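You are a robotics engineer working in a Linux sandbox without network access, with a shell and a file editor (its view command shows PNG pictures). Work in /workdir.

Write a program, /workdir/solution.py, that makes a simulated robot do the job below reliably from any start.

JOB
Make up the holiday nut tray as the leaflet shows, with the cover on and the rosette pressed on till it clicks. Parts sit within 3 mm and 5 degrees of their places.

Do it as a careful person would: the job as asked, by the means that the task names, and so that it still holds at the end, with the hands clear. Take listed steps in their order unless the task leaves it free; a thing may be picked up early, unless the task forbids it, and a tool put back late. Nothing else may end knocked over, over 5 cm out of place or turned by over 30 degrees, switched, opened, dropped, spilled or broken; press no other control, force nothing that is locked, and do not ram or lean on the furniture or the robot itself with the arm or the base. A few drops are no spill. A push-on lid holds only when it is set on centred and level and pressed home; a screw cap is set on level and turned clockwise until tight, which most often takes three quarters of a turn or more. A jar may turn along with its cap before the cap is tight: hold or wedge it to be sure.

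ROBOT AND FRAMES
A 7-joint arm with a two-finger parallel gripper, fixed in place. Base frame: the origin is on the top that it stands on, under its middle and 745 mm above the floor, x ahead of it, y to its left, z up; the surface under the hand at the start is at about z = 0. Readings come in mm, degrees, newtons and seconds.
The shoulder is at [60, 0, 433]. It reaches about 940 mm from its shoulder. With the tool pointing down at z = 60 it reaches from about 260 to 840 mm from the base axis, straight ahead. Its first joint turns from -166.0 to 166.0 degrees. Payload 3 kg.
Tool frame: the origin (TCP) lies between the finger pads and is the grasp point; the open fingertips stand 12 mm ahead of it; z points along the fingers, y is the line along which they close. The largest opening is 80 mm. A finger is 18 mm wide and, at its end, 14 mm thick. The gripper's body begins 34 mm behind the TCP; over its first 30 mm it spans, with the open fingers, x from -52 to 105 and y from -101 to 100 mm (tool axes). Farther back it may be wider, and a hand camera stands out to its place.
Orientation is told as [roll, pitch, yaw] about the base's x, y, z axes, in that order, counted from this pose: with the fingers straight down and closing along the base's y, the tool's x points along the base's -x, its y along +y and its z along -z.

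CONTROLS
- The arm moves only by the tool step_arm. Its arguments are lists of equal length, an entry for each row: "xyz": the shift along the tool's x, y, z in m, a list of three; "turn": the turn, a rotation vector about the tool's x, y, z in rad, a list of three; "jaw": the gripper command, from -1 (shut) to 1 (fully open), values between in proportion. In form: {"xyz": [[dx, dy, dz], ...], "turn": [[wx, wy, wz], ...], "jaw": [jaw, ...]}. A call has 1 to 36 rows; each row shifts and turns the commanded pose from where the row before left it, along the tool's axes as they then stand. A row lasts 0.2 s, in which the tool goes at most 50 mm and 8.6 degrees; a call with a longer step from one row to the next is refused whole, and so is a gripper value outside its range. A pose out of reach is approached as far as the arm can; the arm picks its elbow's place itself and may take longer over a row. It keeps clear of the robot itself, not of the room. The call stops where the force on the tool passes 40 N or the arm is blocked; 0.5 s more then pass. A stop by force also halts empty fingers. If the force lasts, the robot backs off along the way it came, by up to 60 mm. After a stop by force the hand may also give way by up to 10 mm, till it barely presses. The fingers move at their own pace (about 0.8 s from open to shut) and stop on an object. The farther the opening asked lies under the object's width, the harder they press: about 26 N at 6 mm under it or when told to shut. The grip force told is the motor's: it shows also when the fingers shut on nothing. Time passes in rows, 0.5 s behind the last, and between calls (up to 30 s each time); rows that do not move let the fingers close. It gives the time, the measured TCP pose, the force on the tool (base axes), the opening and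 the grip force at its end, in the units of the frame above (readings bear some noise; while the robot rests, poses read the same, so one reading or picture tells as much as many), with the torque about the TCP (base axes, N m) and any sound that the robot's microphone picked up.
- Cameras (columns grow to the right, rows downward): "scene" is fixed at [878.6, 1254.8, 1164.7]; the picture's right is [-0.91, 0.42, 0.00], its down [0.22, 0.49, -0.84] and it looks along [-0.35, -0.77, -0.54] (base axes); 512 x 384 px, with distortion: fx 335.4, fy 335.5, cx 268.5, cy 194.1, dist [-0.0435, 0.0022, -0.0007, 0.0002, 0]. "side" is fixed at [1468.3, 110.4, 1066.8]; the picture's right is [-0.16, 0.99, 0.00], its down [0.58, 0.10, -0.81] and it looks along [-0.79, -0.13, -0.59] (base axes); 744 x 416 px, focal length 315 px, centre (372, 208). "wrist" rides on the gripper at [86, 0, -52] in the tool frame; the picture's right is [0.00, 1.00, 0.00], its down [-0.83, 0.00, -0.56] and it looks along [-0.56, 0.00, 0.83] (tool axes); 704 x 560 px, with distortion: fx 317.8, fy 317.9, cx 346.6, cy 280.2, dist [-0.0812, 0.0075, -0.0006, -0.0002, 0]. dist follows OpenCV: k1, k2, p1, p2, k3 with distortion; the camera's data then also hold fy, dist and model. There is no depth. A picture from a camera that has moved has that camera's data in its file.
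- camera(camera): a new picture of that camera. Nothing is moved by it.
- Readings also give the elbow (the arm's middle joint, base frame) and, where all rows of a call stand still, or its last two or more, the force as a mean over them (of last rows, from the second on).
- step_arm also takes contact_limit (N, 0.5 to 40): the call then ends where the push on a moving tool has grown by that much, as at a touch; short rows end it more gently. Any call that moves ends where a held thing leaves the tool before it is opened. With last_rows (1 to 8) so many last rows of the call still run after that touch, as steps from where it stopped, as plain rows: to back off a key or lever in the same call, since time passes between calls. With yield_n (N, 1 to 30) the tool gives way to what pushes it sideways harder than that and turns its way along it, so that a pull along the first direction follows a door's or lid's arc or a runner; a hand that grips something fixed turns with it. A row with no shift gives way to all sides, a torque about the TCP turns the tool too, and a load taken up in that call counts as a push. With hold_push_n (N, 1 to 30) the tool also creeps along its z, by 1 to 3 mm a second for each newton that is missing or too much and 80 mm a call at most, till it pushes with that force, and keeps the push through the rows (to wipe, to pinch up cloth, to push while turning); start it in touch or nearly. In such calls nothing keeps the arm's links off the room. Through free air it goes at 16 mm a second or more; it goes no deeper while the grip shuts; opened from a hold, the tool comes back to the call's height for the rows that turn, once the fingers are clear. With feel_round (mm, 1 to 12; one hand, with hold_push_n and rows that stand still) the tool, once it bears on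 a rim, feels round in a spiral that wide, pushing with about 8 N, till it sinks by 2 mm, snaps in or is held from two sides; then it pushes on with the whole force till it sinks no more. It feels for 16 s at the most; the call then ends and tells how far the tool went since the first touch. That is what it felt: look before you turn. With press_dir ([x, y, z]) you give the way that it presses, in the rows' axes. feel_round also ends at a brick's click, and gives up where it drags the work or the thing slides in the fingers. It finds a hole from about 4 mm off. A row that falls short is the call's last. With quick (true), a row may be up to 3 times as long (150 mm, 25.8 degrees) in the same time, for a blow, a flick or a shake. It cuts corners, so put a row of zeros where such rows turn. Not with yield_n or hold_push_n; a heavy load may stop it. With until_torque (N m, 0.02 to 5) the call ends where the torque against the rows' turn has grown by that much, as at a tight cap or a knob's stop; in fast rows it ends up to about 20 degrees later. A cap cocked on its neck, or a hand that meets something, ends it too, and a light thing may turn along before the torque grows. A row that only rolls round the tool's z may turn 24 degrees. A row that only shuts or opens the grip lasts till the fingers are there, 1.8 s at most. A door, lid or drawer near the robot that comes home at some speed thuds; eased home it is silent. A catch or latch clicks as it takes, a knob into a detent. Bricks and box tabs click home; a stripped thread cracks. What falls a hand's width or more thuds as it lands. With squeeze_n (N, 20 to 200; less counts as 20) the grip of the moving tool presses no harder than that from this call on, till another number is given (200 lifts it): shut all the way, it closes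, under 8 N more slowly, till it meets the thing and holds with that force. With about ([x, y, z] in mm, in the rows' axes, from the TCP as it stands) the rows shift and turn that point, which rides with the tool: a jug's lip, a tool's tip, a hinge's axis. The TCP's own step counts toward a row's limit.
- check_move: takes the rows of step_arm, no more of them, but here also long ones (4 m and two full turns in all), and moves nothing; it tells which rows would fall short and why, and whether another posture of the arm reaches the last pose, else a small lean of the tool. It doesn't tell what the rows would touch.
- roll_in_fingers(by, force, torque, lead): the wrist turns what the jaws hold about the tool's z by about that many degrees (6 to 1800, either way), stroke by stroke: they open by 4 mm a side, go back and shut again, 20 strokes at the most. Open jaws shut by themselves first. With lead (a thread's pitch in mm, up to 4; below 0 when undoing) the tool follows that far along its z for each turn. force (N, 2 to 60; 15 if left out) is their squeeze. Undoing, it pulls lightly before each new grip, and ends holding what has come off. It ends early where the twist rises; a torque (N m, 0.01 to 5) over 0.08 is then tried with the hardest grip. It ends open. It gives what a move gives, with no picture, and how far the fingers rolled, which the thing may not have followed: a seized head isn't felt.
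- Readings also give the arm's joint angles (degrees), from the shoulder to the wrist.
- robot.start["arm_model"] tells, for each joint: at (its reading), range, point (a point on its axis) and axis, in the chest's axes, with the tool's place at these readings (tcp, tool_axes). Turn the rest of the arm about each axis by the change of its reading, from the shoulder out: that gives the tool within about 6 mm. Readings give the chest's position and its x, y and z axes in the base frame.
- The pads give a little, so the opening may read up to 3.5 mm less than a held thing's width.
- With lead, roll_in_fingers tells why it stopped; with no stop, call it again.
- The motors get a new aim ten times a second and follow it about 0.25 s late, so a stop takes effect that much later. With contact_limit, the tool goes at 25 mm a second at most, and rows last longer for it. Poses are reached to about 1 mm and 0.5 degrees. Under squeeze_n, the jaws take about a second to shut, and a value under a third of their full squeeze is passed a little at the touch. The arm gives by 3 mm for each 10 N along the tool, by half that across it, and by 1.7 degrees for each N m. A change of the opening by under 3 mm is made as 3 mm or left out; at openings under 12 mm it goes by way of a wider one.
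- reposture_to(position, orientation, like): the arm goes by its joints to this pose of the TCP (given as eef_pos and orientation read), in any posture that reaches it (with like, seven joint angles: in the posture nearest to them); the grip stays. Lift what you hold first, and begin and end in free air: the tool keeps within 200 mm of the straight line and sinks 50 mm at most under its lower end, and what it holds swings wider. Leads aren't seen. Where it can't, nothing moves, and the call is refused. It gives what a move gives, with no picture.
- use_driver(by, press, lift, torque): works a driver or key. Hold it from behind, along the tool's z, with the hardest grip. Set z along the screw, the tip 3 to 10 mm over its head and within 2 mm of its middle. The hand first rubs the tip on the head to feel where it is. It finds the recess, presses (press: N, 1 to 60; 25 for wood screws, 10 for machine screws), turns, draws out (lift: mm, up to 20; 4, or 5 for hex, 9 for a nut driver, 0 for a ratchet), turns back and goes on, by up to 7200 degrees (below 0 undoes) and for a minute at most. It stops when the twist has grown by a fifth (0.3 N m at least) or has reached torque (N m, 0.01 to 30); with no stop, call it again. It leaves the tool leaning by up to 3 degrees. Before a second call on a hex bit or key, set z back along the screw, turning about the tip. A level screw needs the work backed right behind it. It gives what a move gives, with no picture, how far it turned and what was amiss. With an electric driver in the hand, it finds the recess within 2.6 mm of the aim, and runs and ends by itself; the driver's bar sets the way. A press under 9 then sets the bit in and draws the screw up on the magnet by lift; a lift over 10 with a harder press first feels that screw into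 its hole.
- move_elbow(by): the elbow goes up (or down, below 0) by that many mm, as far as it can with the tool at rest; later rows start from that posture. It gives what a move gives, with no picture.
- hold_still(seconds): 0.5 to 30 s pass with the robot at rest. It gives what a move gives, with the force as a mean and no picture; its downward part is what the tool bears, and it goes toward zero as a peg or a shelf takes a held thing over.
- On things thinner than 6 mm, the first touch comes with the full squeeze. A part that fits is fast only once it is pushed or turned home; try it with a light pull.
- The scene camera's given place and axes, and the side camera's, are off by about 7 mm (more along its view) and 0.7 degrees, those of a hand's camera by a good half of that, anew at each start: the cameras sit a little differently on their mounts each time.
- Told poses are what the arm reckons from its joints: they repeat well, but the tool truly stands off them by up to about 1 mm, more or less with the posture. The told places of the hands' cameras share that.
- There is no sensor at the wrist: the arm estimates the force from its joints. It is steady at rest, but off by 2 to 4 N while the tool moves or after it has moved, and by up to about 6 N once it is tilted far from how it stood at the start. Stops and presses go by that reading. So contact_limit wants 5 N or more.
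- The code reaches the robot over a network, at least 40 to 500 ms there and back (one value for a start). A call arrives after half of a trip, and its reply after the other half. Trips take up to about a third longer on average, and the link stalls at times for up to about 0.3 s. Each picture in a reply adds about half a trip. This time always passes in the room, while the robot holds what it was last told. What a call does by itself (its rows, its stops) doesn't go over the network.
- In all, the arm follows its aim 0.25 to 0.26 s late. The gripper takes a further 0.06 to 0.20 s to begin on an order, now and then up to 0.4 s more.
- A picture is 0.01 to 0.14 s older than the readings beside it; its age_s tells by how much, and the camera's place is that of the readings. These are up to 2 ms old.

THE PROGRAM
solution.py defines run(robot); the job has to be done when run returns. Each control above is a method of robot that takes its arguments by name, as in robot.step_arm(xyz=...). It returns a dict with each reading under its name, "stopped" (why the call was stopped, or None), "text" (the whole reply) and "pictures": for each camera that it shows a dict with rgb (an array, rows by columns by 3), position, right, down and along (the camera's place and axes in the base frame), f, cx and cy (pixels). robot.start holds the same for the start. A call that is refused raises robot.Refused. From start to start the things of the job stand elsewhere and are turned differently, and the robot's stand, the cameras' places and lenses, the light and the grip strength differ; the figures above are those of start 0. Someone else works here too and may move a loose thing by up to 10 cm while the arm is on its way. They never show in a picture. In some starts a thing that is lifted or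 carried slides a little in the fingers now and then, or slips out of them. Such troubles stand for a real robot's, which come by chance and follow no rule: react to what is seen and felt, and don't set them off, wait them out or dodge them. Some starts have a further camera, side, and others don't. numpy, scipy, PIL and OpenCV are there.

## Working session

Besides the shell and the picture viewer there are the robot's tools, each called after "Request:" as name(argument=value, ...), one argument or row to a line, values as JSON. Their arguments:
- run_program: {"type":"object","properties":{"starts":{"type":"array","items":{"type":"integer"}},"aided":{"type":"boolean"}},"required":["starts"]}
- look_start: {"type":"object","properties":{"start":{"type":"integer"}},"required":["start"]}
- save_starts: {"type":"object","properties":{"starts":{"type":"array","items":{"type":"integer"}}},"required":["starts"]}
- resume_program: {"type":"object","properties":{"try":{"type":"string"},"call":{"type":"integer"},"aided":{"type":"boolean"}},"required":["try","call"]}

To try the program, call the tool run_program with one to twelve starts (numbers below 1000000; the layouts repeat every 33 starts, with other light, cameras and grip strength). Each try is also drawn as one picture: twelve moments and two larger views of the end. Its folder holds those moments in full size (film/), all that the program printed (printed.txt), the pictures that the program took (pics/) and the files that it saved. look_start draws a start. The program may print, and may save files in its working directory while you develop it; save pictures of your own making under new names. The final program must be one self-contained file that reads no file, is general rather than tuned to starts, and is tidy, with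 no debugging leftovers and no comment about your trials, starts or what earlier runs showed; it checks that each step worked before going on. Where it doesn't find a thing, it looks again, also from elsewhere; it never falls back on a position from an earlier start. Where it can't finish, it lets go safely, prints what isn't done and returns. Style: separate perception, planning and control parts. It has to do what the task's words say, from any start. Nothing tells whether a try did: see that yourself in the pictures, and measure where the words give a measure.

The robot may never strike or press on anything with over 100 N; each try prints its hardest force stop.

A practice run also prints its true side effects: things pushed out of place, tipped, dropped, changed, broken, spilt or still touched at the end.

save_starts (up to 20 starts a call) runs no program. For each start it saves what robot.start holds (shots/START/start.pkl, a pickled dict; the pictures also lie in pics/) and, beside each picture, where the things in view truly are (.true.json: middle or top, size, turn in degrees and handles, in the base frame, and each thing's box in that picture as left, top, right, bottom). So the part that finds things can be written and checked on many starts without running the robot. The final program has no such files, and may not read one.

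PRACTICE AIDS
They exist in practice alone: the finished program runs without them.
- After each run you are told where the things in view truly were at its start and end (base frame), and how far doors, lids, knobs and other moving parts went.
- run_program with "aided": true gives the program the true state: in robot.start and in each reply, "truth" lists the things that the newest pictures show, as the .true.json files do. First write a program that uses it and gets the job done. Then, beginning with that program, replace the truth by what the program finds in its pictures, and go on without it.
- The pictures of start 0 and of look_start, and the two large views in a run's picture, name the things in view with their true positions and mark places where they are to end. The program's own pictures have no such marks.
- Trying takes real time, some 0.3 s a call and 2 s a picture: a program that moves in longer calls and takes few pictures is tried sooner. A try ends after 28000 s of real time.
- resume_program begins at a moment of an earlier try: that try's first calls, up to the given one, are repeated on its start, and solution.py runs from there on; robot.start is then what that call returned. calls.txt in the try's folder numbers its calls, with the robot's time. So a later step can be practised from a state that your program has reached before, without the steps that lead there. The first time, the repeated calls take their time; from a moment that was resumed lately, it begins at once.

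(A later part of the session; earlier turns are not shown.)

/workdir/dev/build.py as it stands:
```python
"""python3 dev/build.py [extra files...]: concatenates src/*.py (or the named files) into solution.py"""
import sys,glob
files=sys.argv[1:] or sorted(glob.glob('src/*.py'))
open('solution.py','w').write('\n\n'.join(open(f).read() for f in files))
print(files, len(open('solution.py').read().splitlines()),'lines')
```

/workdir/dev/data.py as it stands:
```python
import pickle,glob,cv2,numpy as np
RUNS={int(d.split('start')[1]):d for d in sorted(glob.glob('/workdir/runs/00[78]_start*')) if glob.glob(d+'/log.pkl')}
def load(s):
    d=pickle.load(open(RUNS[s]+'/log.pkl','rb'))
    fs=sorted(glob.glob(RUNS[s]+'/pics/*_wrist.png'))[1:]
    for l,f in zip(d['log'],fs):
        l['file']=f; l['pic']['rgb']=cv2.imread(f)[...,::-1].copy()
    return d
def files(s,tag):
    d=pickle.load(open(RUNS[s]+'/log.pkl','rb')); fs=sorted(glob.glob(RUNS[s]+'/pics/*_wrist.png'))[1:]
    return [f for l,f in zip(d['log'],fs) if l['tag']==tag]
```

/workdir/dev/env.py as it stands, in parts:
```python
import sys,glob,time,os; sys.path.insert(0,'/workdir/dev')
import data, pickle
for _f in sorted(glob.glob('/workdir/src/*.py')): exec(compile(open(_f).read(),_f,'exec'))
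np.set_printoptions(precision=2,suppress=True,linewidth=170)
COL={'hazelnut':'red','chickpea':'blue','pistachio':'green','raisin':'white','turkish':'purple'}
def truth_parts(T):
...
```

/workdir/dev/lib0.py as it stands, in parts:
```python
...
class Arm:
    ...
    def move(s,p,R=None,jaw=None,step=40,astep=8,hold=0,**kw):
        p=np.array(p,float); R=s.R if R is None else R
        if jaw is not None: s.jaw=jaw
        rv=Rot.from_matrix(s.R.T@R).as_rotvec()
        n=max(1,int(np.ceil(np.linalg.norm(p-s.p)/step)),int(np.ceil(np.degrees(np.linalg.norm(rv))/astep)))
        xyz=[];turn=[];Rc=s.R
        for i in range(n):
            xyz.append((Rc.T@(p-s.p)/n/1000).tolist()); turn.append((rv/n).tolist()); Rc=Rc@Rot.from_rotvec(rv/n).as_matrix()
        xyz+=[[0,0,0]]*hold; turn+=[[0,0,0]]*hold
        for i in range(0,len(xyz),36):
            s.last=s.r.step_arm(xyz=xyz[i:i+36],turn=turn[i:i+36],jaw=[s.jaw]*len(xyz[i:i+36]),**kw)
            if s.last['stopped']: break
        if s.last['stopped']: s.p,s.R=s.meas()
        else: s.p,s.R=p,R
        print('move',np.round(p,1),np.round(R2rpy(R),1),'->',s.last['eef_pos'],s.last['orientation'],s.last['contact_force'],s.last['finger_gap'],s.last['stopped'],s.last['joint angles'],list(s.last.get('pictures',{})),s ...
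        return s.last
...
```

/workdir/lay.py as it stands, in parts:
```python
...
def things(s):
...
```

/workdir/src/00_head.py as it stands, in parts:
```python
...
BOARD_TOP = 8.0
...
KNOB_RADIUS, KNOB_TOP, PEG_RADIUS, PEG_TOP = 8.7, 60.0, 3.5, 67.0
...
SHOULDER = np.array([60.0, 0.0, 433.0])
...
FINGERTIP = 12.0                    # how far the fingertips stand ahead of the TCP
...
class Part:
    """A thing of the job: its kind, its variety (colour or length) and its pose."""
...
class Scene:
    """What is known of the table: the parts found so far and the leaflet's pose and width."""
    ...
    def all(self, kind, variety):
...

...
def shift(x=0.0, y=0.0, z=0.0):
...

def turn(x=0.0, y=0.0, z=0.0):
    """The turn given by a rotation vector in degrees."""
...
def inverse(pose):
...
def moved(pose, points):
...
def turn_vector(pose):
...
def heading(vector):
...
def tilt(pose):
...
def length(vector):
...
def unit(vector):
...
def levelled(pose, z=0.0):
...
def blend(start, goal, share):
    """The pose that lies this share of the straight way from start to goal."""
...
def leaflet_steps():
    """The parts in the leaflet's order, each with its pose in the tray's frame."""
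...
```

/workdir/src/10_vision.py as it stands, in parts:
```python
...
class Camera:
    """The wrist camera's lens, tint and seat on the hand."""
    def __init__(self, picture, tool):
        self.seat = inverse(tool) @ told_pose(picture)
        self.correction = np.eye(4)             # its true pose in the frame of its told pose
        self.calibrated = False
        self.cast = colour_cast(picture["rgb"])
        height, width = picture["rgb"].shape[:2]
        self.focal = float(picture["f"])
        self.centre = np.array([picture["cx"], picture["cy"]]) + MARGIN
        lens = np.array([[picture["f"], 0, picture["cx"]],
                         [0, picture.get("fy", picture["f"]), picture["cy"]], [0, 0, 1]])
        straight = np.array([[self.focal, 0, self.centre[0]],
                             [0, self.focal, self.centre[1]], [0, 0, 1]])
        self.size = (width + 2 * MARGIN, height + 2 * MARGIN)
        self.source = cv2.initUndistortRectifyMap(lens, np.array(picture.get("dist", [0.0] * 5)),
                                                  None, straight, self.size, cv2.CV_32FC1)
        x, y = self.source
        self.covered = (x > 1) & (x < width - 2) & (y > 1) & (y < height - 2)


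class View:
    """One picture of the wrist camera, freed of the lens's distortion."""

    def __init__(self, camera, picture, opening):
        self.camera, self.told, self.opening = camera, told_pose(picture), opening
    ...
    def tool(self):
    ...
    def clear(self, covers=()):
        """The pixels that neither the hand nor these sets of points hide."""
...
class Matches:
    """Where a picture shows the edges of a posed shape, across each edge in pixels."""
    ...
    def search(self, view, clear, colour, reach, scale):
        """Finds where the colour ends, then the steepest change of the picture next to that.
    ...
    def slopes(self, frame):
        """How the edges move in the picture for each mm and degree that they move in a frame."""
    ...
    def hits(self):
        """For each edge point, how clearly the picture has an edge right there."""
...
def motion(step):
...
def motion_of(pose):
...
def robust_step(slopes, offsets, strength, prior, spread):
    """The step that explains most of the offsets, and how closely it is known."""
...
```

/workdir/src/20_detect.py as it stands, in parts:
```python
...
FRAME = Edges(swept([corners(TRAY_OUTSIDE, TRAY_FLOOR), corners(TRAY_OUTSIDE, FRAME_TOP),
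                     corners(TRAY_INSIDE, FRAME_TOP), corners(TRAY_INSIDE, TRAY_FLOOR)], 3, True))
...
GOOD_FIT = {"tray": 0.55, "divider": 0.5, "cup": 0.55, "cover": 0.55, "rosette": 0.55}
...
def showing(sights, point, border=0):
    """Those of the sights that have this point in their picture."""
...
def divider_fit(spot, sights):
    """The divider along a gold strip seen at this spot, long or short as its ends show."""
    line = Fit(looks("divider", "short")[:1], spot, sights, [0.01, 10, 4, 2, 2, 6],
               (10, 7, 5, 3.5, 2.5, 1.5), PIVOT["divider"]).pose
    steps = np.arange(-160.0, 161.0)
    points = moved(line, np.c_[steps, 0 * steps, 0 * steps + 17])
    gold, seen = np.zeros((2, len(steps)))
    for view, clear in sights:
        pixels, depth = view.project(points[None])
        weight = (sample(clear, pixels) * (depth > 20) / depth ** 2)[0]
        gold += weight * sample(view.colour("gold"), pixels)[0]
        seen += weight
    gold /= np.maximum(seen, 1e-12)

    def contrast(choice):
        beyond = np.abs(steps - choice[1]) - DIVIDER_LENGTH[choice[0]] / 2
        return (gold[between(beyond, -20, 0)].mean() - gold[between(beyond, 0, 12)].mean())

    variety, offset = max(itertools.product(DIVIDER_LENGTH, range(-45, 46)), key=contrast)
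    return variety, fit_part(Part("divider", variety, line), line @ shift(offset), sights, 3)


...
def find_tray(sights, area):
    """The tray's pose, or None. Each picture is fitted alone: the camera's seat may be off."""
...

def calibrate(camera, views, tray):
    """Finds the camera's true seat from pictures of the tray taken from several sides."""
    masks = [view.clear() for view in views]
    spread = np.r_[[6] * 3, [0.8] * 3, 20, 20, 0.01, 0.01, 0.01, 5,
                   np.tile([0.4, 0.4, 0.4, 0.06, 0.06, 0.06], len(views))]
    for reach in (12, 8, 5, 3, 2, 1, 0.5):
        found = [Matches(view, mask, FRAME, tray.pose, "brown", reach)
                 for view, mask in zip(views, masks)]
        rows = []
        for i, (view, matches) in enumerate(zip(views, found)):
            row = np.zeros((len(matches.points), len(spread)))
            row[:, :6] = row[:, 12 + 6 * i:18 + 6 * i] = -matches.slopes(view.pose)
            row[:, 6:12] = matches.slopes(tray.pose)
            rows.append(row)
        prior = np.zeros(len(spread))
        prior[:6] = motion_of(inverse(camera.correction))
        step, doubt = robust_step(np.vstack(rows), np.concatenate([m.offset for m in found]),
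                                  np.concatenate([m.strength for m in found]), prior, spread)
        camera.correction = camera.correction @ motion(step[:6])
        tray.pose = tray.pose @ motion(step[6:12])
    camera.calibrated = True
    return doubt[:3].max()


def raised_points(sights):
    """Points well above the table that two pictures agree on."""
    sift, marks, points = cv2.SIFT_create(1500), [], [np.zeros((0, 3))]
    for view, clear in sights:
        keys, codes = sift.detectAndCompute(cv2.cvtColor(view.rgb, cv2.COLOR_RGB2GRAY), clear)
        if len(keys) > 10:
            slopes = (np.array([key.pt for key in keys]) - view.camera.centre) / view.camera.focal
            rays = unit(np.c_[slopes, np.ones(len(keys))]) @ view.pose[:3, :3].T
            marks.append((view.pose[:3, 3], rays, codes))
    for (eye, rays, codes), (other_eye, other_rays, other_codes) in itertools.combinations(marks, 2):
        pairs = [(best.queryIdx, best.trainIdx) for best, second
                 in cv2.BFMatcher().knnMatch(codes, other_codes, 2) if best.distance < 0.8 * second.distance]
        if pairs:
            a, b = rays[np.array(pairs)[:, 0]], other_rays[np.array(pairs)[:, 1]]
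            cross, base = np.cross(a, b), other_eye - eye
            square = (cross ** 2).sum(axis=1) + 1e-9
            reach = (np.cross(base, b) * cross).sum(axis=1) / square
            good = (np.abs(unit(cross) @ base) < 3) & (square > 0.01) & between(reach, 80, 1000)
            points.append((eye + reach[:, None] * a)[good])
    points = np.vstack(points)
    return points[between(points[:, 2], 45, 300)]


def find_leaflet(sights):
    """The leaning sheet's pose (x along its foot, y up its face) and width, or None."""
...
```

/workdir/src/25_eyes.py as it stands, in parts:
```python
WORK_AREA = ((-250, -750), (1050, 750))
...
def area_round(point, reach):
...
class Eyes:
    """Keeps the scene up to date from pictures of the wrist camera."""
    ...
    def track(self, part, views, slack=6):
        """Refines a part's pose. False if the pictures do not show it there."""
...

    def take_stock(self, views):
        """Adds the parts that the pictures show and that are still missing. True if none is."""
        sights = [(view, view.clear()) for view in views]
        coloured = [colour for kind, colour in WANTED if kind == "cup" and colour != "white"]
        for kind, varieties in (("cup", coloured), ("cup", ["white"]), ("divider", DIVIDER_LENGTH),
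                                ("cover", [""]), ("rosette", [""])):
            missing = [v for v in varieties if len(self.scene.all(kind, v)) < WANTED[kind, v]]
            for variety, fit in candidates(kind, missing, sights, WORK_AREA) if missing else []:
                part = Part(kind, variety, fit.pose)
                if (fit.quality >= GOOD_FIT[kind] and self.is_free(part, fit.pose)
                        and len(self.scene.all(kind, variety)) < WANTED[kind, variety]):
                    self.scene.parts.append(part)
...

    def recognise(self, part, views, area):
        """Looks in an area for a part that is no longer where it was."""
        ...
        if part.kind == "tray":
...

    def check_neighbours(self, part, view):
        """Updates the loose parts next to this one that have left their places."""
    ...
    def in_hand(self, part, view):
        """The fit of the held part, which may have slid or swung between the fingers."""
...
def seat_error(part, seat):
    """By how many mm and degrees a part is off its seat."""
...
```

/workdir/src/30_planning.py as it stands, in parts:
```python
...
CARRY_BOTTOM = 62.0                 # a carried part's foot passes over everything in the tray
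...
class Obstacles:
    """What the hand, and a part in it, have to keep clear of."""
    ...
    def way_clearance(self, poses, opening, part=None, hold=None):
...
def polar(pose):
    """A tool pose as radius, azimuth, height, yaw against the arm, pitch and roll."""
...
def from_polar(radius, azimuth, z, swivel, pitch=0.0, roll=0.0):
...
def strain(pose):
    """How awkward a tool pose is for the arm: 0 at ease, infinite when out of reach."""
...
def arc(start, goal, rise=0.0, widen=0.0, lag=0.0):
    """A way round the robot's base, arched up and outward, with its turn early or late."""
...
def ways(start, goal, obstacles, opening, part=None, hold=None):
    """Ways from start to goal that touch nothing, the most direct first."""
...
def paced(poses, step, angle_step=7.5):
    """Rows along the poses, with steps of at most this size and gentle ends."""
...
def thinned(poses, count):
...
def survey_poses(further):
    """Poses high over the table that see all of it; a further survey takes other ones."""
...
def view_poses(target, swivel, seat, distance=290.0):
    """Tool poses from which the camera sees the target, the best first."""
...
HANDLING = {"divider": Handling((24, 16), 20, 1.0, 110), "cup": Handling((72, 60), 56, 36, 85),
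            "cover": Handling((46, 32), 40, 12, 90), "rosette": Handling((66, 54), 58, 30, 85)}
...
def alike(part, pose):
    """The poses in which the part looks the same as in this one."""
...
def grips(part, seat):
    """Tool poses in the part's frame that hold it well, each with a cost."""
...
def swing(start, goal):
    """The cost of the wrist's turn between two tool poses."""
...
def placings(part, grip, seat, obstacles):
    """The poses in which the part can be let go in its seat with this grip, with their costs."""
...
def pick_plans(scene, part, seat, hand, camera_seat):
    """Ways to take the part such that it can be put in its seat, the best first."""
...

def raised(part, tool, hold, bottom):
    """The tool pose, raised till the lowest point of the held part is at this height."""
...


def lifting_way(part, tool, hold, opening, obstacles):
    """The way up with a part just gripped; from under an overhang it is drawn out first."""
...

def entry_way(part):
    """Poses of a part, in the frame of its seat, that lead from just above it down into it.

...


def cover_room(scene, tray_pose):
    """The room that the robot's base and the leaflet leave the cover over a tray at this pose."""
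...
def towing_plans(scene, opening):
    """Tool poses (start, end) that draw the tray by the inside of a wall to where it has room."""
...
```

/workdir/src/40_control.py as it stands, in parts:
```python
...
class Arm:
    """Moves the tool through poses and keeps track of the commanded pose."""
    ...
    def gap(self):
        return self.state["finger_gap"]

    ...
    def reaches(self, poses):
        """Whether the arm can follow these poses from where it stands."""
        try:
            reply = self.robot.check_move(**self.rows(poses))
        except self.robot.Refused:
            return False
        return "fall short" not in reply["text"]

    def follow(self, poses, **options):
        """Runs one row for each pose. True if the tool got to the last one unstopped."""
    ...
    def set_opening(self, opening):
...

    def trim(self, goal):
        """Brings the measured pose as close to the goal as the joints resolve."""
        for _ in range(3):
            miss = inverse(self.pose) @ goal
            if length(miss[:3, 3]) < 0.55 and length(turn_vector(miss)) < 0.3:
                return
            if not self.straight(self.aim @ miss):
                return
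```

```bash
cd /workdir; cat > dev/ed.py <<'EOF'
def sub(f,a,b):
    f='/workdir/src/'+f; s=open(f).read(); assert s.count(a)==1,(f,s.count(a),a[:60]); open(f,'w').write(s.replace(a,b,1))
def cut(f,start,end,new):
    f='/workdir/src/'+f; s=open(f).read(); i=s.index(start); j=s.index(end,i) if end else len(s); open(f,'w').write(s[:i]+new+s[j:])
H,V,D,E,P,C,J='00_head.py 10_vision.py 20_detect.py 25_eyes.py 30_planning.py 40_control.py 50_job.py'.split()
EOF
cd dev; python3 - <<'EOF'
from ed import *
sub(D,'[0.01, 10, 4, 2, 2, 6]','[0.01, 10, 1, 1, 1, 6]')
sub(D,'line @ shift(offset), sights, 3)','line @ shift(offset), sights, 3, 0.5, 0.5)')
cut(C,'    def trim',None,'''    def trim(self, goal):
        """Brings the measured pose as close to the goal as the joints resolve."""
        for _ in range(3):
            miss = inverse(self.pose) @ goal
            if length(miss[:3, 3]) < 0.55 and length(turn_vector(miss)) < 0.3:
                break
            if not self.straight(self.aim @ miss):
                return
        self.aim = goal

    def picture(self):
        return self.robot.camera(camera="wrist")["pictures"]["wrist"]
''')
EOF
cd ..; cat > src/50_job.py <<'EOF'
# =============================================================================
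# The job
# =============================================================================

ATTEMPTS = 8
SEAT_TOLERANCE = (2.2, 3.5)         # mm and degrees by which a placed part may be off
SAFE_TIPS = 60.0                    # fingertips above this height pass over the small parts


class Setback(Exception):
    """Something did not work, and is to be tried again."""


class Job:
    """Carries out the leaflet's steps and checks each of them."""

    def __init__(self, robot):
        self.arm, self.scene = Arm(robot), Scene()
        self.camera = Camera(robot.start["pictures"]["wrist"], self.arm.pose)
        self.eyes = Eyes(self.camera, self.scene)
        self.steps = leaflet_steps()
        self.fitted = {}                # the number of a step: the part that is in its seat
        self.held = self.hold = self.taken_at = None
        self.failed_grips = []

    # ---- moving ------------------------------------------------------------

    def move(self, poses, **options):
        """Follows the poses. False if the arm stopped short; a setback if the part was lost."""
        arrived = self.arm.follow(poses, **options)
        part = self.held
        if part is not None:
            part.pose = self.arm.pose @ self.hold
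            if self.arm.gap < HANDLING[part.kind].least or "left" in str(self.arm.state["stopped"]):
                self.held = None
                part.pose = levelled(part.pose, BOARD_TOP)
                raise Setback(f"the {part} slipped out of the fingers")
        return arrived

    def straight(self, goal, step=30.0, **options):
        return self.move(paced([self.arm.aim, goal], step), **options)

    def travel(self, goal):
        """Goes to a pose by a way that touches nothing. False if there is none."""
        obstacles = Obstacles(self.scene, [self.held])
        found = ways(self.arm.aim, goal, obstacles, self.arm.opening, self.held, self.hold)
        for poses in itertools.islice(found, 3):
            if self.arm.reaches(thinned(poses, 30)):
                if self.move(paced(poses, 45 if self.held is None else 28) + [goal]):
                    return True
                if self.arm.state["stopped"]:
                    raise Setback(f"the arm was stopped: {self.arm.state['stopped']}")
                return length(self.arm.pose[:3, 3] - goal[:3, 3]) < 10
        return False

    def rise(self):
        """Takes the hand, and what it holds, straight up out from among the parts."""
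        if self.held is not None:
            goal = raised(self.held, self.arm.aim, self.hold, CARRY_BOTTOM + 25)
        else:
            goal = shift(z=max(0.0, 130 - self.arm.aim[2, 3])) @ self.arm.aim
        self.straight(goal, 15)

    # ---- looking -----------------------------------------------------------

    def look(self):
        return View(self.camera, self.arm.picture(), self.arm.gap)

    def look_at(self, target, swivel, distance=290.0):
        """A list with a view of the target from this side, or none if that is out of reach."""
        obstacles = Obstacles(self.scene, [self.held])
        for pose in view_poses(target, swivel, self.camera.mount, distance):
            if obstacles.way_clearance([pose], self.arm.opening, self.held, self.hold) > 15 \
                    and self.travel(pose):
                return [self.look()]
        return []

    def survey(self, further=0):
        poses = survey_poses(further)
        self.straight(shift(z=max(0.0, poses[0][2, 3] - self.arm.aim[2, 3])) @ self.arm.aim, 45)
        return [self.look() for pose in poses if self.travel(pose)]

    def get_bearings(self):
        """Finds the tray, the leaflet, the camera's true seat and then all the parts."""
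        views = []
        for further in range(3):
            views += self.survey(further)
            sights = [(view, view.clear()) for view in views]
            self.scene.leaflet = find_leaflet(sights)
            if self.scene.tray is None:
                views += self.study_tray(sights)
            if self.scene.tray is not None and self.eyes.take_stock(views):
                return
        if self.scene.tray is None:
            raise Setback("the tray was not found")

    def study_tray(self, sights):
        """Finds the tray and calibrates the camera on it. Gives the views taken for that."""
        pose = find_tray(sights, WORK_AREA)
        if pose is None:
            return []
        tray = Part("tray", "", facing_leaflet(pose, self.scene.leaflet))
        self.scene.parts.append(tray)
        close = [view for swivel in (185, 100, 15, -70) for view in self.look_at(tray.middle, swivel)]
        wide = [view for view, _ in showing(sights, tray.middle, 60)]
        if calibrate(self.camera, close, wide, tray):
            self.scene.tray = tray
            self.scene.leaflet = find_leaflet([(view, view.clear()) for view, _ in sights])
        else:
            self.scene.parts.remove(tray)
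        return close

    def locate(self, part, view):
        """Makes sure where a part is: from this view, else from round about, else from all over."""
        area = area_round(part.middle, 200)
        if self.eyes.track(part, [view]) or self.eyes.recognise(part, [view], area):
            return True
        print(f"The {part} is not where it was; looking for it.")
        views = []
        for swivel in (180, 60, -60):
            views += self.look_at(part.middle, swivel, 330)
            if len(views) > 1 and self.eyes.recognise(part, views, area):
                return False
        if self.held is None and self.eyes.recognise(part, self.survey(1), WORK_AREA):
            return False
        raise Setback(f"the {part} was not found")

    # ---- taking a part -----------------------------------------------------

    def seat(self, step):
        """Where the step's part belongs. The rosette goes on the cover's peg as that stands."""
        if step.kind == "rosette":
            return self.scene.all("cover", "")[0].pose @ shift(z=KNOB_TOP)
        return self.scene.tray.pose @ step.seat

    def plan(self, step, parts):
        """The best way to take one of these parts that the arm can follow."""
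        plans = [plan for part in parts
                 for plan in pick_plans(self.scene, part, self.seat(step), self.arm.aim, self.camera.mount)
                 if not any(is_alike(plan.tool, other) for other in self.failed_grips)]
        refused = []
        for plan in sorted(plans, key=lambda plan: plan.cost):
            if len(refused) < 25 and not any(is_alike(plan.tool, other) for other in refused):
                if self.arm.reaches(rehearsal(self.arm.aim, plan)):
                    return plan
                refused.append(plan.tool)
        self.failed_grips = []
        raise Setback(f"no way was found to take the {step.variety} {step.kind}")

    def approach(self, step):
        """Brings the hand in front of a part for this step and gives the plan to take it."""
        parts = [part for part in self.scene.all(step.kind, step.variety) if not part.placed]
        if not parts:
            self.eyes.take_stock(self.survey(1))
            raise Setback(f"no {step.variety} {step.kind} was at hand")
        plan, standoff = self.plan(step, parts), shift(z=-HANDLING[step.kind].standoff)
        for _ in range(4):
            self.arm.opening = plan.opening
            if not self.travel(plan.tool @ standoff):
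                self.failed_grips.append(plan.tool)
                break
            view = self.look()
            in_view = self.locate(plan.part, view)
            if in_view:
                self.eyes.check_neighbours(plan.part, view)
            plan = self.plan(step, [plan.part])
            change = inverse(self.arm.aim) @ plan.tool @ standoff
            if in_view and length(change[:3, 3]) < 30 and length(turn_vector(change)) < 25:
                return plan
        raise Setback(f"the hand did not get to the {plan.part}")

    def pick(self, step):
        plan = self.approach(step)
        part, handling = plan.part, HANDLING[step.kind]
        self.arm.opening = plan.opening
        near = plan.tool @ shift(z=-np.clip(SAFE_TIPS + FINGERTIP - plan.tool[2, 3], 26, 55))
        self.move(paced([self.arm.aim, plan.tool @ shift(z=-0.8 * handling.standoff), near], 25))
        self.arm.trim(near)
        self.straight(plan.tool, 5, contact_limit=7)
        if length(self.arm.pose[:3, 3] - plan.tool[:3, 3]) > 3.5:
            self.failed_grips.append(plan.tool)
            self.straight(near, 15)
            raise Setback(f"the fingers met something on the way to the {part}")
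        self.arm.set_opening(0)
        if not handling.least < self.arm.gap < handling.release - 6:
            self.arm.set_opening(plan.opening)
            raise Setback(f"the fingers did not close on the {part}")
        self.held, self.taken_at = part, self.arm.aim
        self.hold = inverse(self.arm.pose) @ plan.tool @ inverse(plan.grip)
        self.hold[1, 3] = 0.0
        way = lifting_way(part, self.arm.aim, self.hold, self.arm.gap, Obstacles(self.scene, [part]))
        for pose in way:
            if not self.straight(pose, 12):
                raise Setback(f"the {part} did not come up freely")

    # ---- putting it in its seat --------------------------------------------

    def hover(self, step):
        """Brings the held part over its seat and gives the pose that it is to have there."""
        part = self.held
        base = self.scene.all("cover", "")[0] if step.kind == "rosette" else self.scene.tray
        measured = False
        for _ in range(5):
            options = placings(part, inverse(self.hold), self.seat(step), Obstacles(self.scene, [part]))
            options.sort(key=lambda o: o[0] + 3 * swing(self.arm.aim, o[1] @ inverse(self.hold)))
            for _, target in options[:8]:
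                over = target @ shift(z=HOVER[step.kind]) @ inverse(self.hold)
                change = inverse(self.arm.aim) @ over
                if measured and length(change[:3, 3]) < 12 and length(turn_vector(change)) < 12:
                    return target
                if self.travel(over):
                    break
            else:
                break
            view = self.look()
            self.measure_hold(view)
            measured = self.locate(base, view)
        raise Setback(f"the {part} could not be brought over its place")

    def measure_hold(self, view):
        part = self.held
        fit = self.eyes.in_hand(part, view)
        if fit.quality < 0.7 * GOOD_FIT[part.kind]:
            print(f"The {part} does not show clearly in the fingers.")
        else:
            part.pose, self.hold = fit.pose, inverse(self.arm.pose) @ fit.pose

    def place(self, step):
        part, handling = self.held, HANDLING[step.kind]
        target = self.hover(step)
        first, *rest = [target @ pose @ inverse(self.hold) for pose in entry_way(part)]
        self.straight(first, 12, contact_limit=8)
        self.arm.trim(first)
        if step.kind == "rosette":
            self.move(paced([first, rest[0]], 3) + paced(rest, 2), contact_limit=30)
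        else:
            self.move(paced([first, *rest[:-1]], 4), contact_limit=14 if step.kind == "divider" else 7)
            if not self.arm.state["stopped"]:
                self.straight(rest[-1], 2.5, contact_limit=7)
        clicked = "snap" in self.arm.sounds
        if (inverse(target) @ part.pose)[2, 3] > 3 and not clicked:
            raise Setback(f"the {part} caught on the way into its place")
        self.release(handling.release)
        part.pose = target
        self.straight(self.arm.aim @ shift(z=-25), 10)
        self.straight(self.arm.aim @ shift(z=25 - handling.standoff))
        return clicked

    def release(self, opening):
        self.held = None
        self.arm.set_opening(opening)

    def is_seated(self, part, step, views):
        """Whether the pictures show the part in its seat."""
        self.eyes.track(self.scene.tray, views)
        if not self.eyes.track(part, views):
            return False
        return np.all(np.less(seat_error(part, self.seat(step)), SEAT_TOLERANCE))

    # ---- the whole job -----------------------------------------------------

    def make_room(self):
        """Draws the tray clear of whatever would be in the cover's way."""
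        tray = self.scene.tray
        for start, end in itertools.islice(towing_plans(self.scene, 20), 4):
            self.arm.opening = 20
            if self.travel(start @ shift(z=-80)) and self.arm.reaches([start, end]):
                before = tray.pose
                if not self.locate(tray, self.look()) or length((tray.pose - before)[:3, 3]) > 4:
                    raise Setback("the tray has moved")
                if self.straight(start, 8, contact_limit=7) and self.straight(end, 5):
                    self.scene.move(tray, end @ inverse(start) @ shift(*(8 * unit((start - end)[:3, 3]))) @ tray.pose)
                self.straight(blend(self.arm.aim, start, 4 / length((start - end)[:3, 3])), 5)
                self.rise()
                self.locate(tray, self.look())
                return

    def carry_out(self, number):
        step = self.steps[number]
        self.failed_grips = []
        for _ in range(ATTEMPTS):
            try:
                if self.held is None:
                    if step.kind != "rosette" and cover_room(self.scene, self.scene.tray.pose) < 7:
                        self.make_room()
                    self.pick(step)
                part = self.held
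                clicked = self.place(step)
                if self.is_seated(part, step, [self.look()]) and (clicked or step.kind != "rosette"):
                    part.placed, self.fitted[number] = True, part
                    return
                print(f"The {part} does not sit right.")
            except Setback as setback:
                print(f"Step {number + 1}: {setback}.")
                self.rise()
        raise Setback(f"the {step.variety} {step.kind} could not be put in its place")

    def do_all(self):
        self.get_bearings()
        for number in range(len(self.steps)):
            self.carry_out(number)

    def withdraw(self):
        """Puts back what is still held and takes the hand clear."""
        if self.held is not None:
            self.travel(raised(self.held, self.taken_at, self.hold, CARRY_BOTTOM))
            self.straight(self.taken_at, 4, contact_limit=7)
            self.release(HANDLING[self.held.kind].release)
        self.straight(shift(z=max(0.0, 220 - self.arm.aim[2, 3])) @ self.arm.aim)


def run(robot):
    job = Job(robot)
    try:
        job.do_all()
    except (Setback, robot.Refused) as setback:
        print(f"Stopping: {setback}.")
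    job.withdraw()
    left = [f"{step.variety} {step.kind}".strip() for number, step in enumerate(job.steps)
            if number not in job.fitted]
    print("Not done: " + ", ".join(left) + "." if left else "The tray is made up.")
EOF
cd dev; python3 - <<'EOF'
from ed import *
sub(V,'''        self.covered = (x > 1) & (x < width - 2) & (y > 1) & (y < height - 2)
''','''        self.covered = (x > 1) & (x < width - 2) & (y > 1) & (y < height - 2)

    @property
    def mount(self):
        """Its true pose in the tool frame."""
        return self.seat @ self.correction
''')
cut(D,'def calibrate','def raised_points','''def facing_leaflet(pose, leaflet):
    """The tray's pose or its half turn, so that its far row is the one toward the leaflet."""
    away = pose[:3, 3] - SHOULDER if leaflet is None else leaflet[0][:3, 1]
    return pose if pose[:2, 1] @ away[:2] > 0 else pose @ turn(z=180)


def calibrate(camera, close, wide, tray):
    """Finds the camera's true seat from pictures of the tray taken from several sides.

    Fails, and changes nothing, where the close pictures do not agree on the tray's place.
    """
    views, before = close + wide, camera.correction
    masks = [view.clear() for view in views]
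    spread = np.r_[[6] * 3, [0.8] * 3, 20, 20, 0.01, 0.01, 0.01, 5,
                   np.tile([0.4, 0.4, 0.4, 0.06, 0.06, 0.06], len(views))]
    for reach in (12, 8, 5, 3, 2, 1, 0.5):
        found = [Matches(view, mask, FRAME, tray.pose, "brown", reach)
                 for view, mask in zip(views, masks)]
        rows = []
        for i, (view, matches) in enumerate(zip(views, found)):
            row = np.zeros((len(matches.points), len(spread)))
            row[:, :6] = row[:, 12 + 6 * i:18 + 6 * i] = -matches.slopes(view.pose)
            row[:, 6:12] = matches.slopes(tray.pose)
            rows.append(row)
        prior = np.zeros(len(spread))
        prior[:6] = motion_of(inverse(camera.correction))
        step, _ = robust_step(np.vstack(rows), np.concatenate([m.offset for m in found]),
                              np.concatenate([m.strength for m in found]), prior, spread)
        camera.correction = camera.correction @ motion(step[:6])
        tray.pose = tray.pose @ motion(step[6:12])
    camera.calibrated = sum(m.hits().sum() > 0.5 * max(50, len(m.points)) for m in found[:len(close)]) >= 3
    if not camera.calibrated:
        camera.correction = before
    return camera.calibrated


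''')
sub(P,'def raised(','''def is_alike(tool, other):
    change = inverse(tool) @ other
    return length(change[:3, 3]) < 10 and length(turn_vector(change)) < 7.5


def rehearsal(hand, plan):
    """Poses along all of a plan, for the arm to check."""
    before = plan.tool @ shift(z=-HANDLING[plan.part.kind].standoff)
    lifted, over = shift(z=55) @ plan.tool, shift(z=55) @ plan.release
    return [*thinned(arc(hand, before), 12), plan.tool, lifted, *thinned(arc(lifted, over), 14),
            plan.release]


def raised(''')
sub(P,'def entry_way','''HOVER = {"divider": 48, "cup": 48, "cover": 48, "rosette": 22}    # heights over the seat


def entry_way''')
EOF
cd ..; cat > dev/hooks.py <<'EOF'
# ---- dev hooks ----
import pickle as _pk, time as _time
_LOG=dict(views=[],events=[],calls=[]); _COL={'hazelnut':'red','chickpea':'blue','pistachio':'green','raisin':'white','turkish':'purple'}
_S=dict(job=None,truth=None,n=0)
def _t(): return _S['job'].arm.state['time']
def _ev(*a): _LOG['events'].append('%6.1f #%d '%(_t(),_S['n'])+' '.join(str(x) for x in a))
def _r(v,n=1): return np.round(np.asarray(v,float),n).tolist()
def _err(part,pose=None):
    pose=part.pose if pose is None else pose; mid=moved(pose,[0,0,part.height/2]); best=None
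    for t in _S['truth'] or []:
        n=t['name'].split()
        if n[-1]==part.kind and (part.kind not in('cup','divider') or _COL.get(n[0],n[0])==part.variety):
            d=mid-np.array(t['centre'])
            if best is None or length(d)<length(best[0]): best=d,t
    if best is None: return ''
    return 'err%s tilt %.1f/%s'%(_r(best[0]),tilt(pose),best[1]['tilt'])+('' if part.is_round else ' dyaw %.1f'%((heading(pose[:3,0])-best[1]['yaw']+90)%180-90))
class _Robot:
    def __init__(s,r): s.r=r; s.start=r.start; s.Refused=r.Refused
    def __getattr__(s,name):
        def call(**kw):
            _S['n']+=1; rep=getattr(s.r,name)(**kw)
            if name=='camera': _S['truth']=rep.get('truth'); _S['pic']=_S['n']
            elif name=='check_move':
                if 'fall short' in rep['text']: _ev('check',rep['text'][:110].replace('\n',' '))
            else:
                _LOG['calls'].append((_S['n'],name,{k:(len(v) if k in('xyz','turn','jaw') else v) for k,v in kw.items()},{k:v for k,v in rep.items() if k not in('truth','pictures','text')}))
                if rep.get('stopped') or rep.get('heard'): _ev('stop',str(rep.get('stopped'))[:90],'heard',rep.get('heard'),rep['eef_pos'],'F',rep['contact_force'],'gap',rep['finger_gap'])
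            return rep
        return call
def _wrap(cls,name,after):
    f=getattr(cls,name)
    def g(self,*a,**k):
        r=f(self,*a,**k); after(self,r,*a,**k); return r
    setattr(cls,name,g)
def _pic(self,r):
    j=_S['job']
    _LOG['views'].append(dict(n=_S['n'],pic={k:v for k,v in r.items() if k!='rgb'},gap=self.gap,pose=self.pose,truth=_S['truth'],
        parts=[(p.kind,p.variety,p.pose.copy(),p.placed,p is j.held) for p in j.scene.parts],leaflet=j.scene.leaflet))
_wrap(Arm,'picture',_pic)
_wrap(Eyes,'fit',lambda s,f,p,*a,**k:_ev('  fit',p,'q%.2f'%f.quality,_r(f.scores,2),'shown%.2f'%f.shown,'moved',_r(motion_of(inverse(p.pose)@f.pose)),_err(p,f.pose)) if f.quality<0.45 or p is not None and not (p.is_round and _S.get('nb')) else None)
_cn=Eyes.check_neighbours
def _cn2(s,*a): _S['nb']=1; _cn(s,*a); _S['nb']=0
Eyes.check_neighbours=_cn2
_wrap(Eyes,'in_hand',lambda s,f,p,v:_ev('  hand',p,'q%.2f'%f.quality,_r(f.scores,2),'slid',_r(motion_of(inverse(p.pose)@f.pose)),'doubt',_r(f.doubt),_err(p,f.pose),'gap',v.opening))
_wrap(Eyes,'recognise',lambda s,r,p,v,a:_ev('  recognise',p,r,len(v),_r(p.middle),_err(p)))
_wrap(Eyes,'take_stock',lambda s,r,v:_ev('stock',r,len(v),len(s.scene.parts),'mount',_r(s.camera.mount[:3,3]),'leaflet',s.scene.leaflet and _r(list(s.scene.leaflet[0][:3,3])+[s.scene.leaflet[1]],0)))
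_wrap(Job,'plan',lambda s,p,*a:_ev('plan',p.part,'cost%.0f'%p.cost,_r(polar(p.tool),0),'->',_r(polar(p.release),0),p.opening))
_wrap(Job,'is_seated',lambda s,r,p,st,v:_ev('seated',p,r,_r(seat_error(p,s.seat(st)))))
_print=print
def print(*a): _ev('PRINT',*a); _print('%.0fs'%_t(),*a)
_init=Job.__init__
def _init2(s,r): _init(s,r); _S['job']=s
Job.__init__=_init2
_run=run
def run(robot):
    t0=_time.process_time()
    try: _run(_Robot(robot))
    except Exception:
        import traceback; _print(traceback.format_exc()[-900:])
    j=_S['job']; _LOG['cast']=j.camera.cast; _LOG['seat']=j.camera.seat; _LOG['correction']=j.camera.correction
    _pk.dump(_LOG,open('log.pkl','wb')); open('events.txt','w').write('\n'.join(_LOG['events'])+'\n')
    _print('calls',_S['n'],'pics',len(_LOG['views']),'cpu %.0f'%(_time.process_time()-t0))
EOF
cat > mk <<'EOF'
#!/bin/bash
cd /workdir; if [ "$1" = final ]; then python3 dev/build.py; else python3 dev/build.py src/*.py dev/hooks.py; fi | sed 's/.*\] //'; python3 -c "import solution"; python3 -m pyflakes solution.py 2>/dev/null | head
EOF
chmod +x mk; ./mk
cat > dev/t_plan.py <<'EOF'
from env import *
import lay
# offline: plan every step on every layout from true poses
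def scene_of(s):
    T=lay.things(s); sc=Scene(); sc.parts=truth_parts(T); sc.tray=sc.all('tray','')[0]; sc.tray.pose=levelled(sc.tray.pose)
    L=sc.all('divider','long'); o=np.mean([p.middle for p in L],0); v=L[0].pose[:3,0]; u=np.array([v[1],-v[0],0]); o[2]=0
    sc.leaflet=(shift(*(o+200*u+158*v))@turn(z=heading(u))@turn(x=60),520); sc.tray.pose=facing_leaflet(sc.tray.pose,sc.leaflet)
    return sc
if __name__=='__main__':
  for s in ([int(a) for a in sys.argv[1:]] or range(33)):
    sc=scene_of(s); hand=from_polar(450,0,300,0); out=[]; t=time.time(); room=cover_room(sc,sc.tray.pose)
    if room<7:
        tp=next(towing_plans(sc,20),None); out.append('TOW%.0f '%room+('none' if tp is None else '%.0f'%(length((tp[0]-tp[1])[:3,3])-8)))
        if tp: sc.move(sc.tray,tp[1]@inverse(tp[0])@shift(*(8*unit((tp[0]-tp[1])[:3,3])))@sc.tray.pose)
    for st in leaflet_steps():
        seat=sc.tray.pose@st.seat
        P=sorted([p for part in sc.all(st.kind,st.variety) if not part.placed for p in pick_plans(sc,part,seat,hand,shift(86,0,-52))],key=lambda p:p.cost)
        if not P: out.append('NONE-'+st.kind); continue
        p=P[0]; w=lifting_way(p.part,p.tool,inverse(p.grip),10,Obstacles(sc,[p.part]))
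        ok=next(ways(w[-1],shift(z=HOVER[st.kind])@p.release,Obstacles(sc,[p.part]),10,p.part,inverse(p.grip)),None) is not None
        out.append('%s%.0f%s%s'%(st.kind[:2],p.cost,'(out%.0f)'%length((w[1]-w[0])[:3,3]) if len(w)>1 else '','' if ok else 'NOWAY')); p.part.pose=p.release@inverse(p.grip); p.part.placed=True; hand=p.release
    print(s,' '.join(out),'t%.0f'%(time.time()-t),flush=True)
EOF
cd /workdir; PYTHONPATH=/workdir python3 dev/t_plan.py 0 2 14 18 19 24 25 29
```

```text
1768 linesTraceback (most recent call last):
  File "/workdir/dev/t_plan.py", line 1, in <module>
    from env import *
  File "/workdir/dev/env.py", line 2, in <module>
    import data, pickle
  File "/workdir/dev/data.py", line 1, in <module>
    import pickle,glob,cv2,numpy as np
ModuleNotFoundError: No module named 'cv2'
```

```bash
cd /workdir; sed -i "s#sys.path.insert(0,'/workdir/dev')#sys.path[:0]=['/workdir/dev','/workdir']#" dev/env.py; python3 dev/t_plan.py 0 2 14 18 19 24 25 29
```

```text
0 di7 di7 di4 di7 cu20 cu22 cu36 cu21 cu54 cu27 cu36 cu21 cu21 co17(out130) NONE-rosette t34
2 di35 di44 di32 NONE-divider cu21 cu27 cu33 cu24 cu28 cu35 cu25 cu33 cu44 co23 ro21 t25
14 TOW-3 20 di12 NONE-divider di21 di42 cu20 cu21 cu21 cu24 cu24 cu24 cu33 cu34 cu34 co13 ro22 t28
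18 di6 di7 di4 di16 cu20 cu22 cu20 cu20 cu71 cu20 cu27 cu20 cu27 co16 ro49 t35
19 TOW4 15 di12 NONE-divider di20 di35 cu20 cu21 cu21 cu24 cu24 cu24 cu31 cu34 cu34 co13 NONE-rosette t32
24 di7 di6 di4 di17 cu20 cu21 cu23 cu26 cu58 cu41 cu35 cu27 cu21 co35(out40) ro33 t27
25 NONE-divider NONE-divider di42 di48 cu23 cu26 cu26 cu29 cu30 cu34 cu35 cu39 cu42 co27(out70) ro31 t28
29 di3 di18 di4 di19 cu22 cu20 cu21 cu21 cu70 cu27 cu33 cu20 cu20 co14 ro24 t31
```

```bash
cd /workdir; cat > dev/t_p2.py <<'EOF'
from t_plan import *
def why(s,kind,var,k):
    sc=scene_of(s); st=[x for x in leaflet_steps() if (x.kind,x.variety)==(kind,var)][k]; seat=sc.tray.pose@st.seat; h=HANDLING[kind]
    if kind=='rosette': c=sc.all('cover','')[0]; c.pose=sc.tray.pose@shift(z=14)
    for part in sc.all(kind,var):
        ob=Obstacles(sc,[part]); print(s,part,part.middle)
        for c,g in grips(part,shift(86,0,-52))[:4]:
            for nm,base in(('pick',part.pose),('place',seat)):
                o=[]
                for pose in alike(part,base)[::(6 if part.is_round else 1)]:
                    t=pose@g; o.append('sw%.0f st(%.0f %.0f %.0f) room %.0f'%(polar(t)[3],strain(t),strain(t@shift(z=-h.standoff)),strain(shift(z=55)@t),ob.way_clearance([t,shift(z=25)@t,t@shift(z=-18),shift(z=55)@t],h.release)))
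                print('   ',c,nm,'r%.0f'%polar(t)[0],' | '.join(o))
why(25,'divider','long',0); why(25,'divider','long',1); why(2,'divider','short',0); why(0,'rosette','',0)
EOF
python3 dev/t_p2.py | cut -c1-200
```

```text
25 long divider [316. 240.  19.]
    0 pick r359 sw-44 st(0 0 0) room 11 | sw138 st(0 0 0) room 11
    0 place r255 sw-105 st(29 inf 29) room 10 | sw80 st(13 inf inf) room 10
    16 pick r359 sw-44 st(0 0 0) room 11 | sw138 st(3 0 0) room 11
    16 place r255 sw-105 st(27 inf 26) room 10 | sw80 st(7 inf 11) room 10
    16 pick r359 sw-44 st(6 0 0) room 10 | sw138 st(0 0 0) room 10
    16 place r255 sw-105 st(28 inf 32) room 10 | sw80 st(15 inf inf) room 10
    32 pick r359 sw-44 st(0 0 0) room 10 | sw138 st(17 0 7) room 10
    32 place r255 sw-105 st(22 inf 20) room 10 | sw80 st(0 inf 7) room 10
25 long divider [316. 202.  19.]
    0 pick r335 sw-40 st(0 0 0) room 11 | sw143 st(0 0 0) room 11
    0 place r255 sw-105 st(29 inf 29) room 10 | sw80 st(13 inf inf) room 10
    16 pick r335 sw-40 st(0 0 0) room 11 | sw143 st(10 3 0) room 11
    16 place r255 sw-105 st(27 inf 26) room 10 | sw80 st(7 inf 11) room 10
    16 pick r335 sw-40 st(14 10 2) room 10 | sw143 st(0 0 0) room 10
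    16 place r255 sw-105 st(28 inf 32) room 10 | sw80 st(15 inf inf) room 10
    32 pick r335 sw-40 st(0 0 0) room 10 | sw143 st(inf 16 15) room 10
    32 place r255 sw-105 st(22 inf 20) room 10 | sw80 st(0 inf 7) room 10
25 long divider [316. 240.  19.]
    0 pick r359 sw-44 st(0 0 0) room 11 | sw138 st(0 0 0) room 11
    0 place r199 sw-109 st(inf inf inf) room 4 | sw77 st(inf inf inf) room 3
    16 pick r359 sw-44 st(0 0 0) room 11 | sw138 st(3 0 0) room 11
    16 place r199 sw-109 st(inf inf inf) room 4 | sw77 st(inf inf inf) room 4
    16 pick r359 sw-44 st(6 0 0) room 10 | sw138 st(0 0 0) room 10
    16 place r199 sw-109 st(inf inf inf) room 5 | sw77 st(inf inf inf) room 2
    32 pick r359 sw-44 st(0 0 0) room 10 | sw138 st(17 0 7) room 10
    32 place r199 sw-109 st(inf inf inf) room 3 | sw77 st(17 inf inf) room 4
25 long divider [316. 202.  19.]
    0 pick r335 sw-40 st(0 0 0) room 11 | sw143 st(0 0 0) room 11
    0 place r199 sw-109 st(inf inf inf) room 4 | sw77 st(inf inf inf) room 3
    16 pick r335 sw-40 st(0 0 0) room 11 | sw143 st(10 3 0) room 11
    16 place r199 sw-109 st(inf inf inf) room 4 | sw77 st(inf inf inf) room 4
    16 pick r335 sw-40 st(14 10 2) room 10 | sw143 st(0 0 0) room 10
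    16 place r199 sw-109 st(inf inf inf) room 5 | sw77 st(inf inf inf) room 2
    32 pick r335 sw-40 st(0 0 0) room 10 | sw143 st(inf 16 15) room 10
    32 place r199 sw-109 st(inf inf inf) room 3 | sw77 st(17 inf inf) room 4
2 short divider [ 351. -212.   19.]
    0 pick r361 sw36 st(0 0 0) room 11 | sw216 st(inf inf inf) room 11
    0 place r273 sw-68 st(8 inf 6) room 10 | sw113 st(8 inf 5) room 10
    16 pick r361 sw36 st(0 0 0) room 9 | sw216 st(inf inf inf) room 9
    16 place r273 sw-68 st(0 11 2) room 10 | sw113 st(15 inf 9) room 10
    16 pick r361 sw36 st(5 0 0) room 9 | sw216 st(inf inf inf) room 9
    16 place r273 sw-68 st(15 inf 10) room 10 | sw113 st(0 11 2) room 10
    32 pick r361 sw36 st(0 0 0) room 6 | sw216 st(inf inf inf) room 6
    32 place r273 sw-68 st(0 0 0) room 10 | sw113 st(19 inf 15) room 10
2 short divider [ 351. -250.   19.]
    0 pick r384 sw41 st(0 0 0) room 5 | sw221 st(inf inf inf) room 5
    0 place r273 sw-68 st(8 inf 6) room 10 | sw113 st(8 inf 5) room 10
    16 pick r384 sw41 st(0 0 0) room 5 | sw221 st(inf inf inf) room 5
    16 place r273 sw-68 st(0 11 2) room 10 | sw113 st(15 inf 9) room 10
    16 pick r384 sw41 st(0 0 0) room 5 | sw221 st(inf inf inf) room 5
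    16 place r273 sw-68 st(15 inf 10) room 10 | sw113 st(0 11 2) room 10
    32 pick r384 sw41 st(0 0 0) room 5 | sw221 st(inf inf inf) room 5
    32 place r273 sw-68 st(0 0 0) room 10 | sw113 st(19 inf 15) room 10
0 rosette [280.  57.  19.]
    0 pick r227 sw210 st(inf inf inf) room 2 | sw-90 st(inf inf inf) room -2 | sw-30 st(inf inf inf) room 2 | sw30 st(inf inf inf) room 4 | sw90 st(inf inf inf) room -2 | sw150 st(inf inf inf) room 2
    0 place r411 sw210 st(inf inf inf) room 18 | sw-90 st(3 3 3) room 18 | sw-30 st(0 0 0) room 18 | sw30 st(0 0 0) room 18 | sw90 st(0 0 0) room 18 | sw150 st(0 0 0) room 18
    10 pick r227 sw210 st(inf inf inf) room 4 | sw-90 st(20 inf inf) room -4 | sw-30 st(0 inf 10) room -4 | sw30 st(0 inf 10) room -1 | sw90 st(20 inf inf) room -4 | sw150 st(inf inf inf) room 9
    10 place r411 sw210 st(inf inf inf) room 19 | sw-90 st(0 0 0) room 18 | sw-30 st(0 0 0) room 18 | sw30 st(0 0 0) room 19 | sw90 st(0 0 0) room 18 | sw150 st(0 0 0) room 18
    10 pick r227 sw210 st(inf inf inf) room -15 | sw-90 st(32 inf inf) room -4 | sw-30 st(inf inf inf) room -3 | sw30 st(inf inf inf) room 4 | sw90 st(20 inf inf) room -4 | sw150 st(0 inf 10) room -15
    10 place r411 sw210 st(inf inf inf) room 19 | sw-90 st(8 10 8) room 18 | sw-30 st(0 0 0) room 18 | sw30 st(0 0 0) room 19 | sw90 st(0 0 0) room 18 | sw150 st(0 0 0) room 18
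    20 pick r227 sw210 st(inf inf inf) room 0 | sw-90 st(11 inf inf) room -7 | sw-30 st(0 0 0) room -7 | sw30 st(0 0 0) room -8 | sw90 st(12 inf inf) room -7 | sw150 st(inf inf inf) room 1
    20 place r411 sw210 st(inf inf inf) room 18 | sw-90 st(0 0 0) room 18 | sw-30 st(0 0 0) room 18 | sw30 st(0 0 0) room 18 | sw90 st(0 0 0) room 18 | sw150 st(10 0 0) room 18
```

```bash
cd /workdir; cat > dev/x_reach.py <<'EOF'
def run(robot):
    import re
    arm=Arm(robot); shown=0
    for z in (25,60,110,170):
      for pitch in (0,15,-15):
        out=[]
        for sw in range(-110,211,20):
            a=from_polar(400,10,z,sw,pitch); pre=thinned(arc(arm.aim,a),8); R=list(range(340,119,-10))
            t=robot.check_move(**arm.rows(pre+[from_polar(r,10,z,sw,pitch) for r in R]))['text']
            if shown<3 and sw==90: print(t[:700]); shown+=1
            m=re.search(r'[Rr]ows? (\d+)',t) if 'fall short' in t else None
            k=int(m.group(1))-1-len(pre) if m else len(R)
            real=R[k-1] if k>0 else 999
            mine=min([r for r in R if strain(from_polar(r,10,z,sw,pitch))<np.inf]+[999])
            out.append('%d/%d'%(real,mine))
        print(z,pitch,' '.join(out))
EOF
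python3 dev/build.py src/*.py dev/x_reach.py
```

```text
['src/00_head.py', 'src/10_vision.py', 'src/20_detect.py', 'src/25_eyes.py', 'src/30_planning.py', 'src/40_control.py', 'src/50_job.py', 'dev/x_reach.py'] 1722 lines
```

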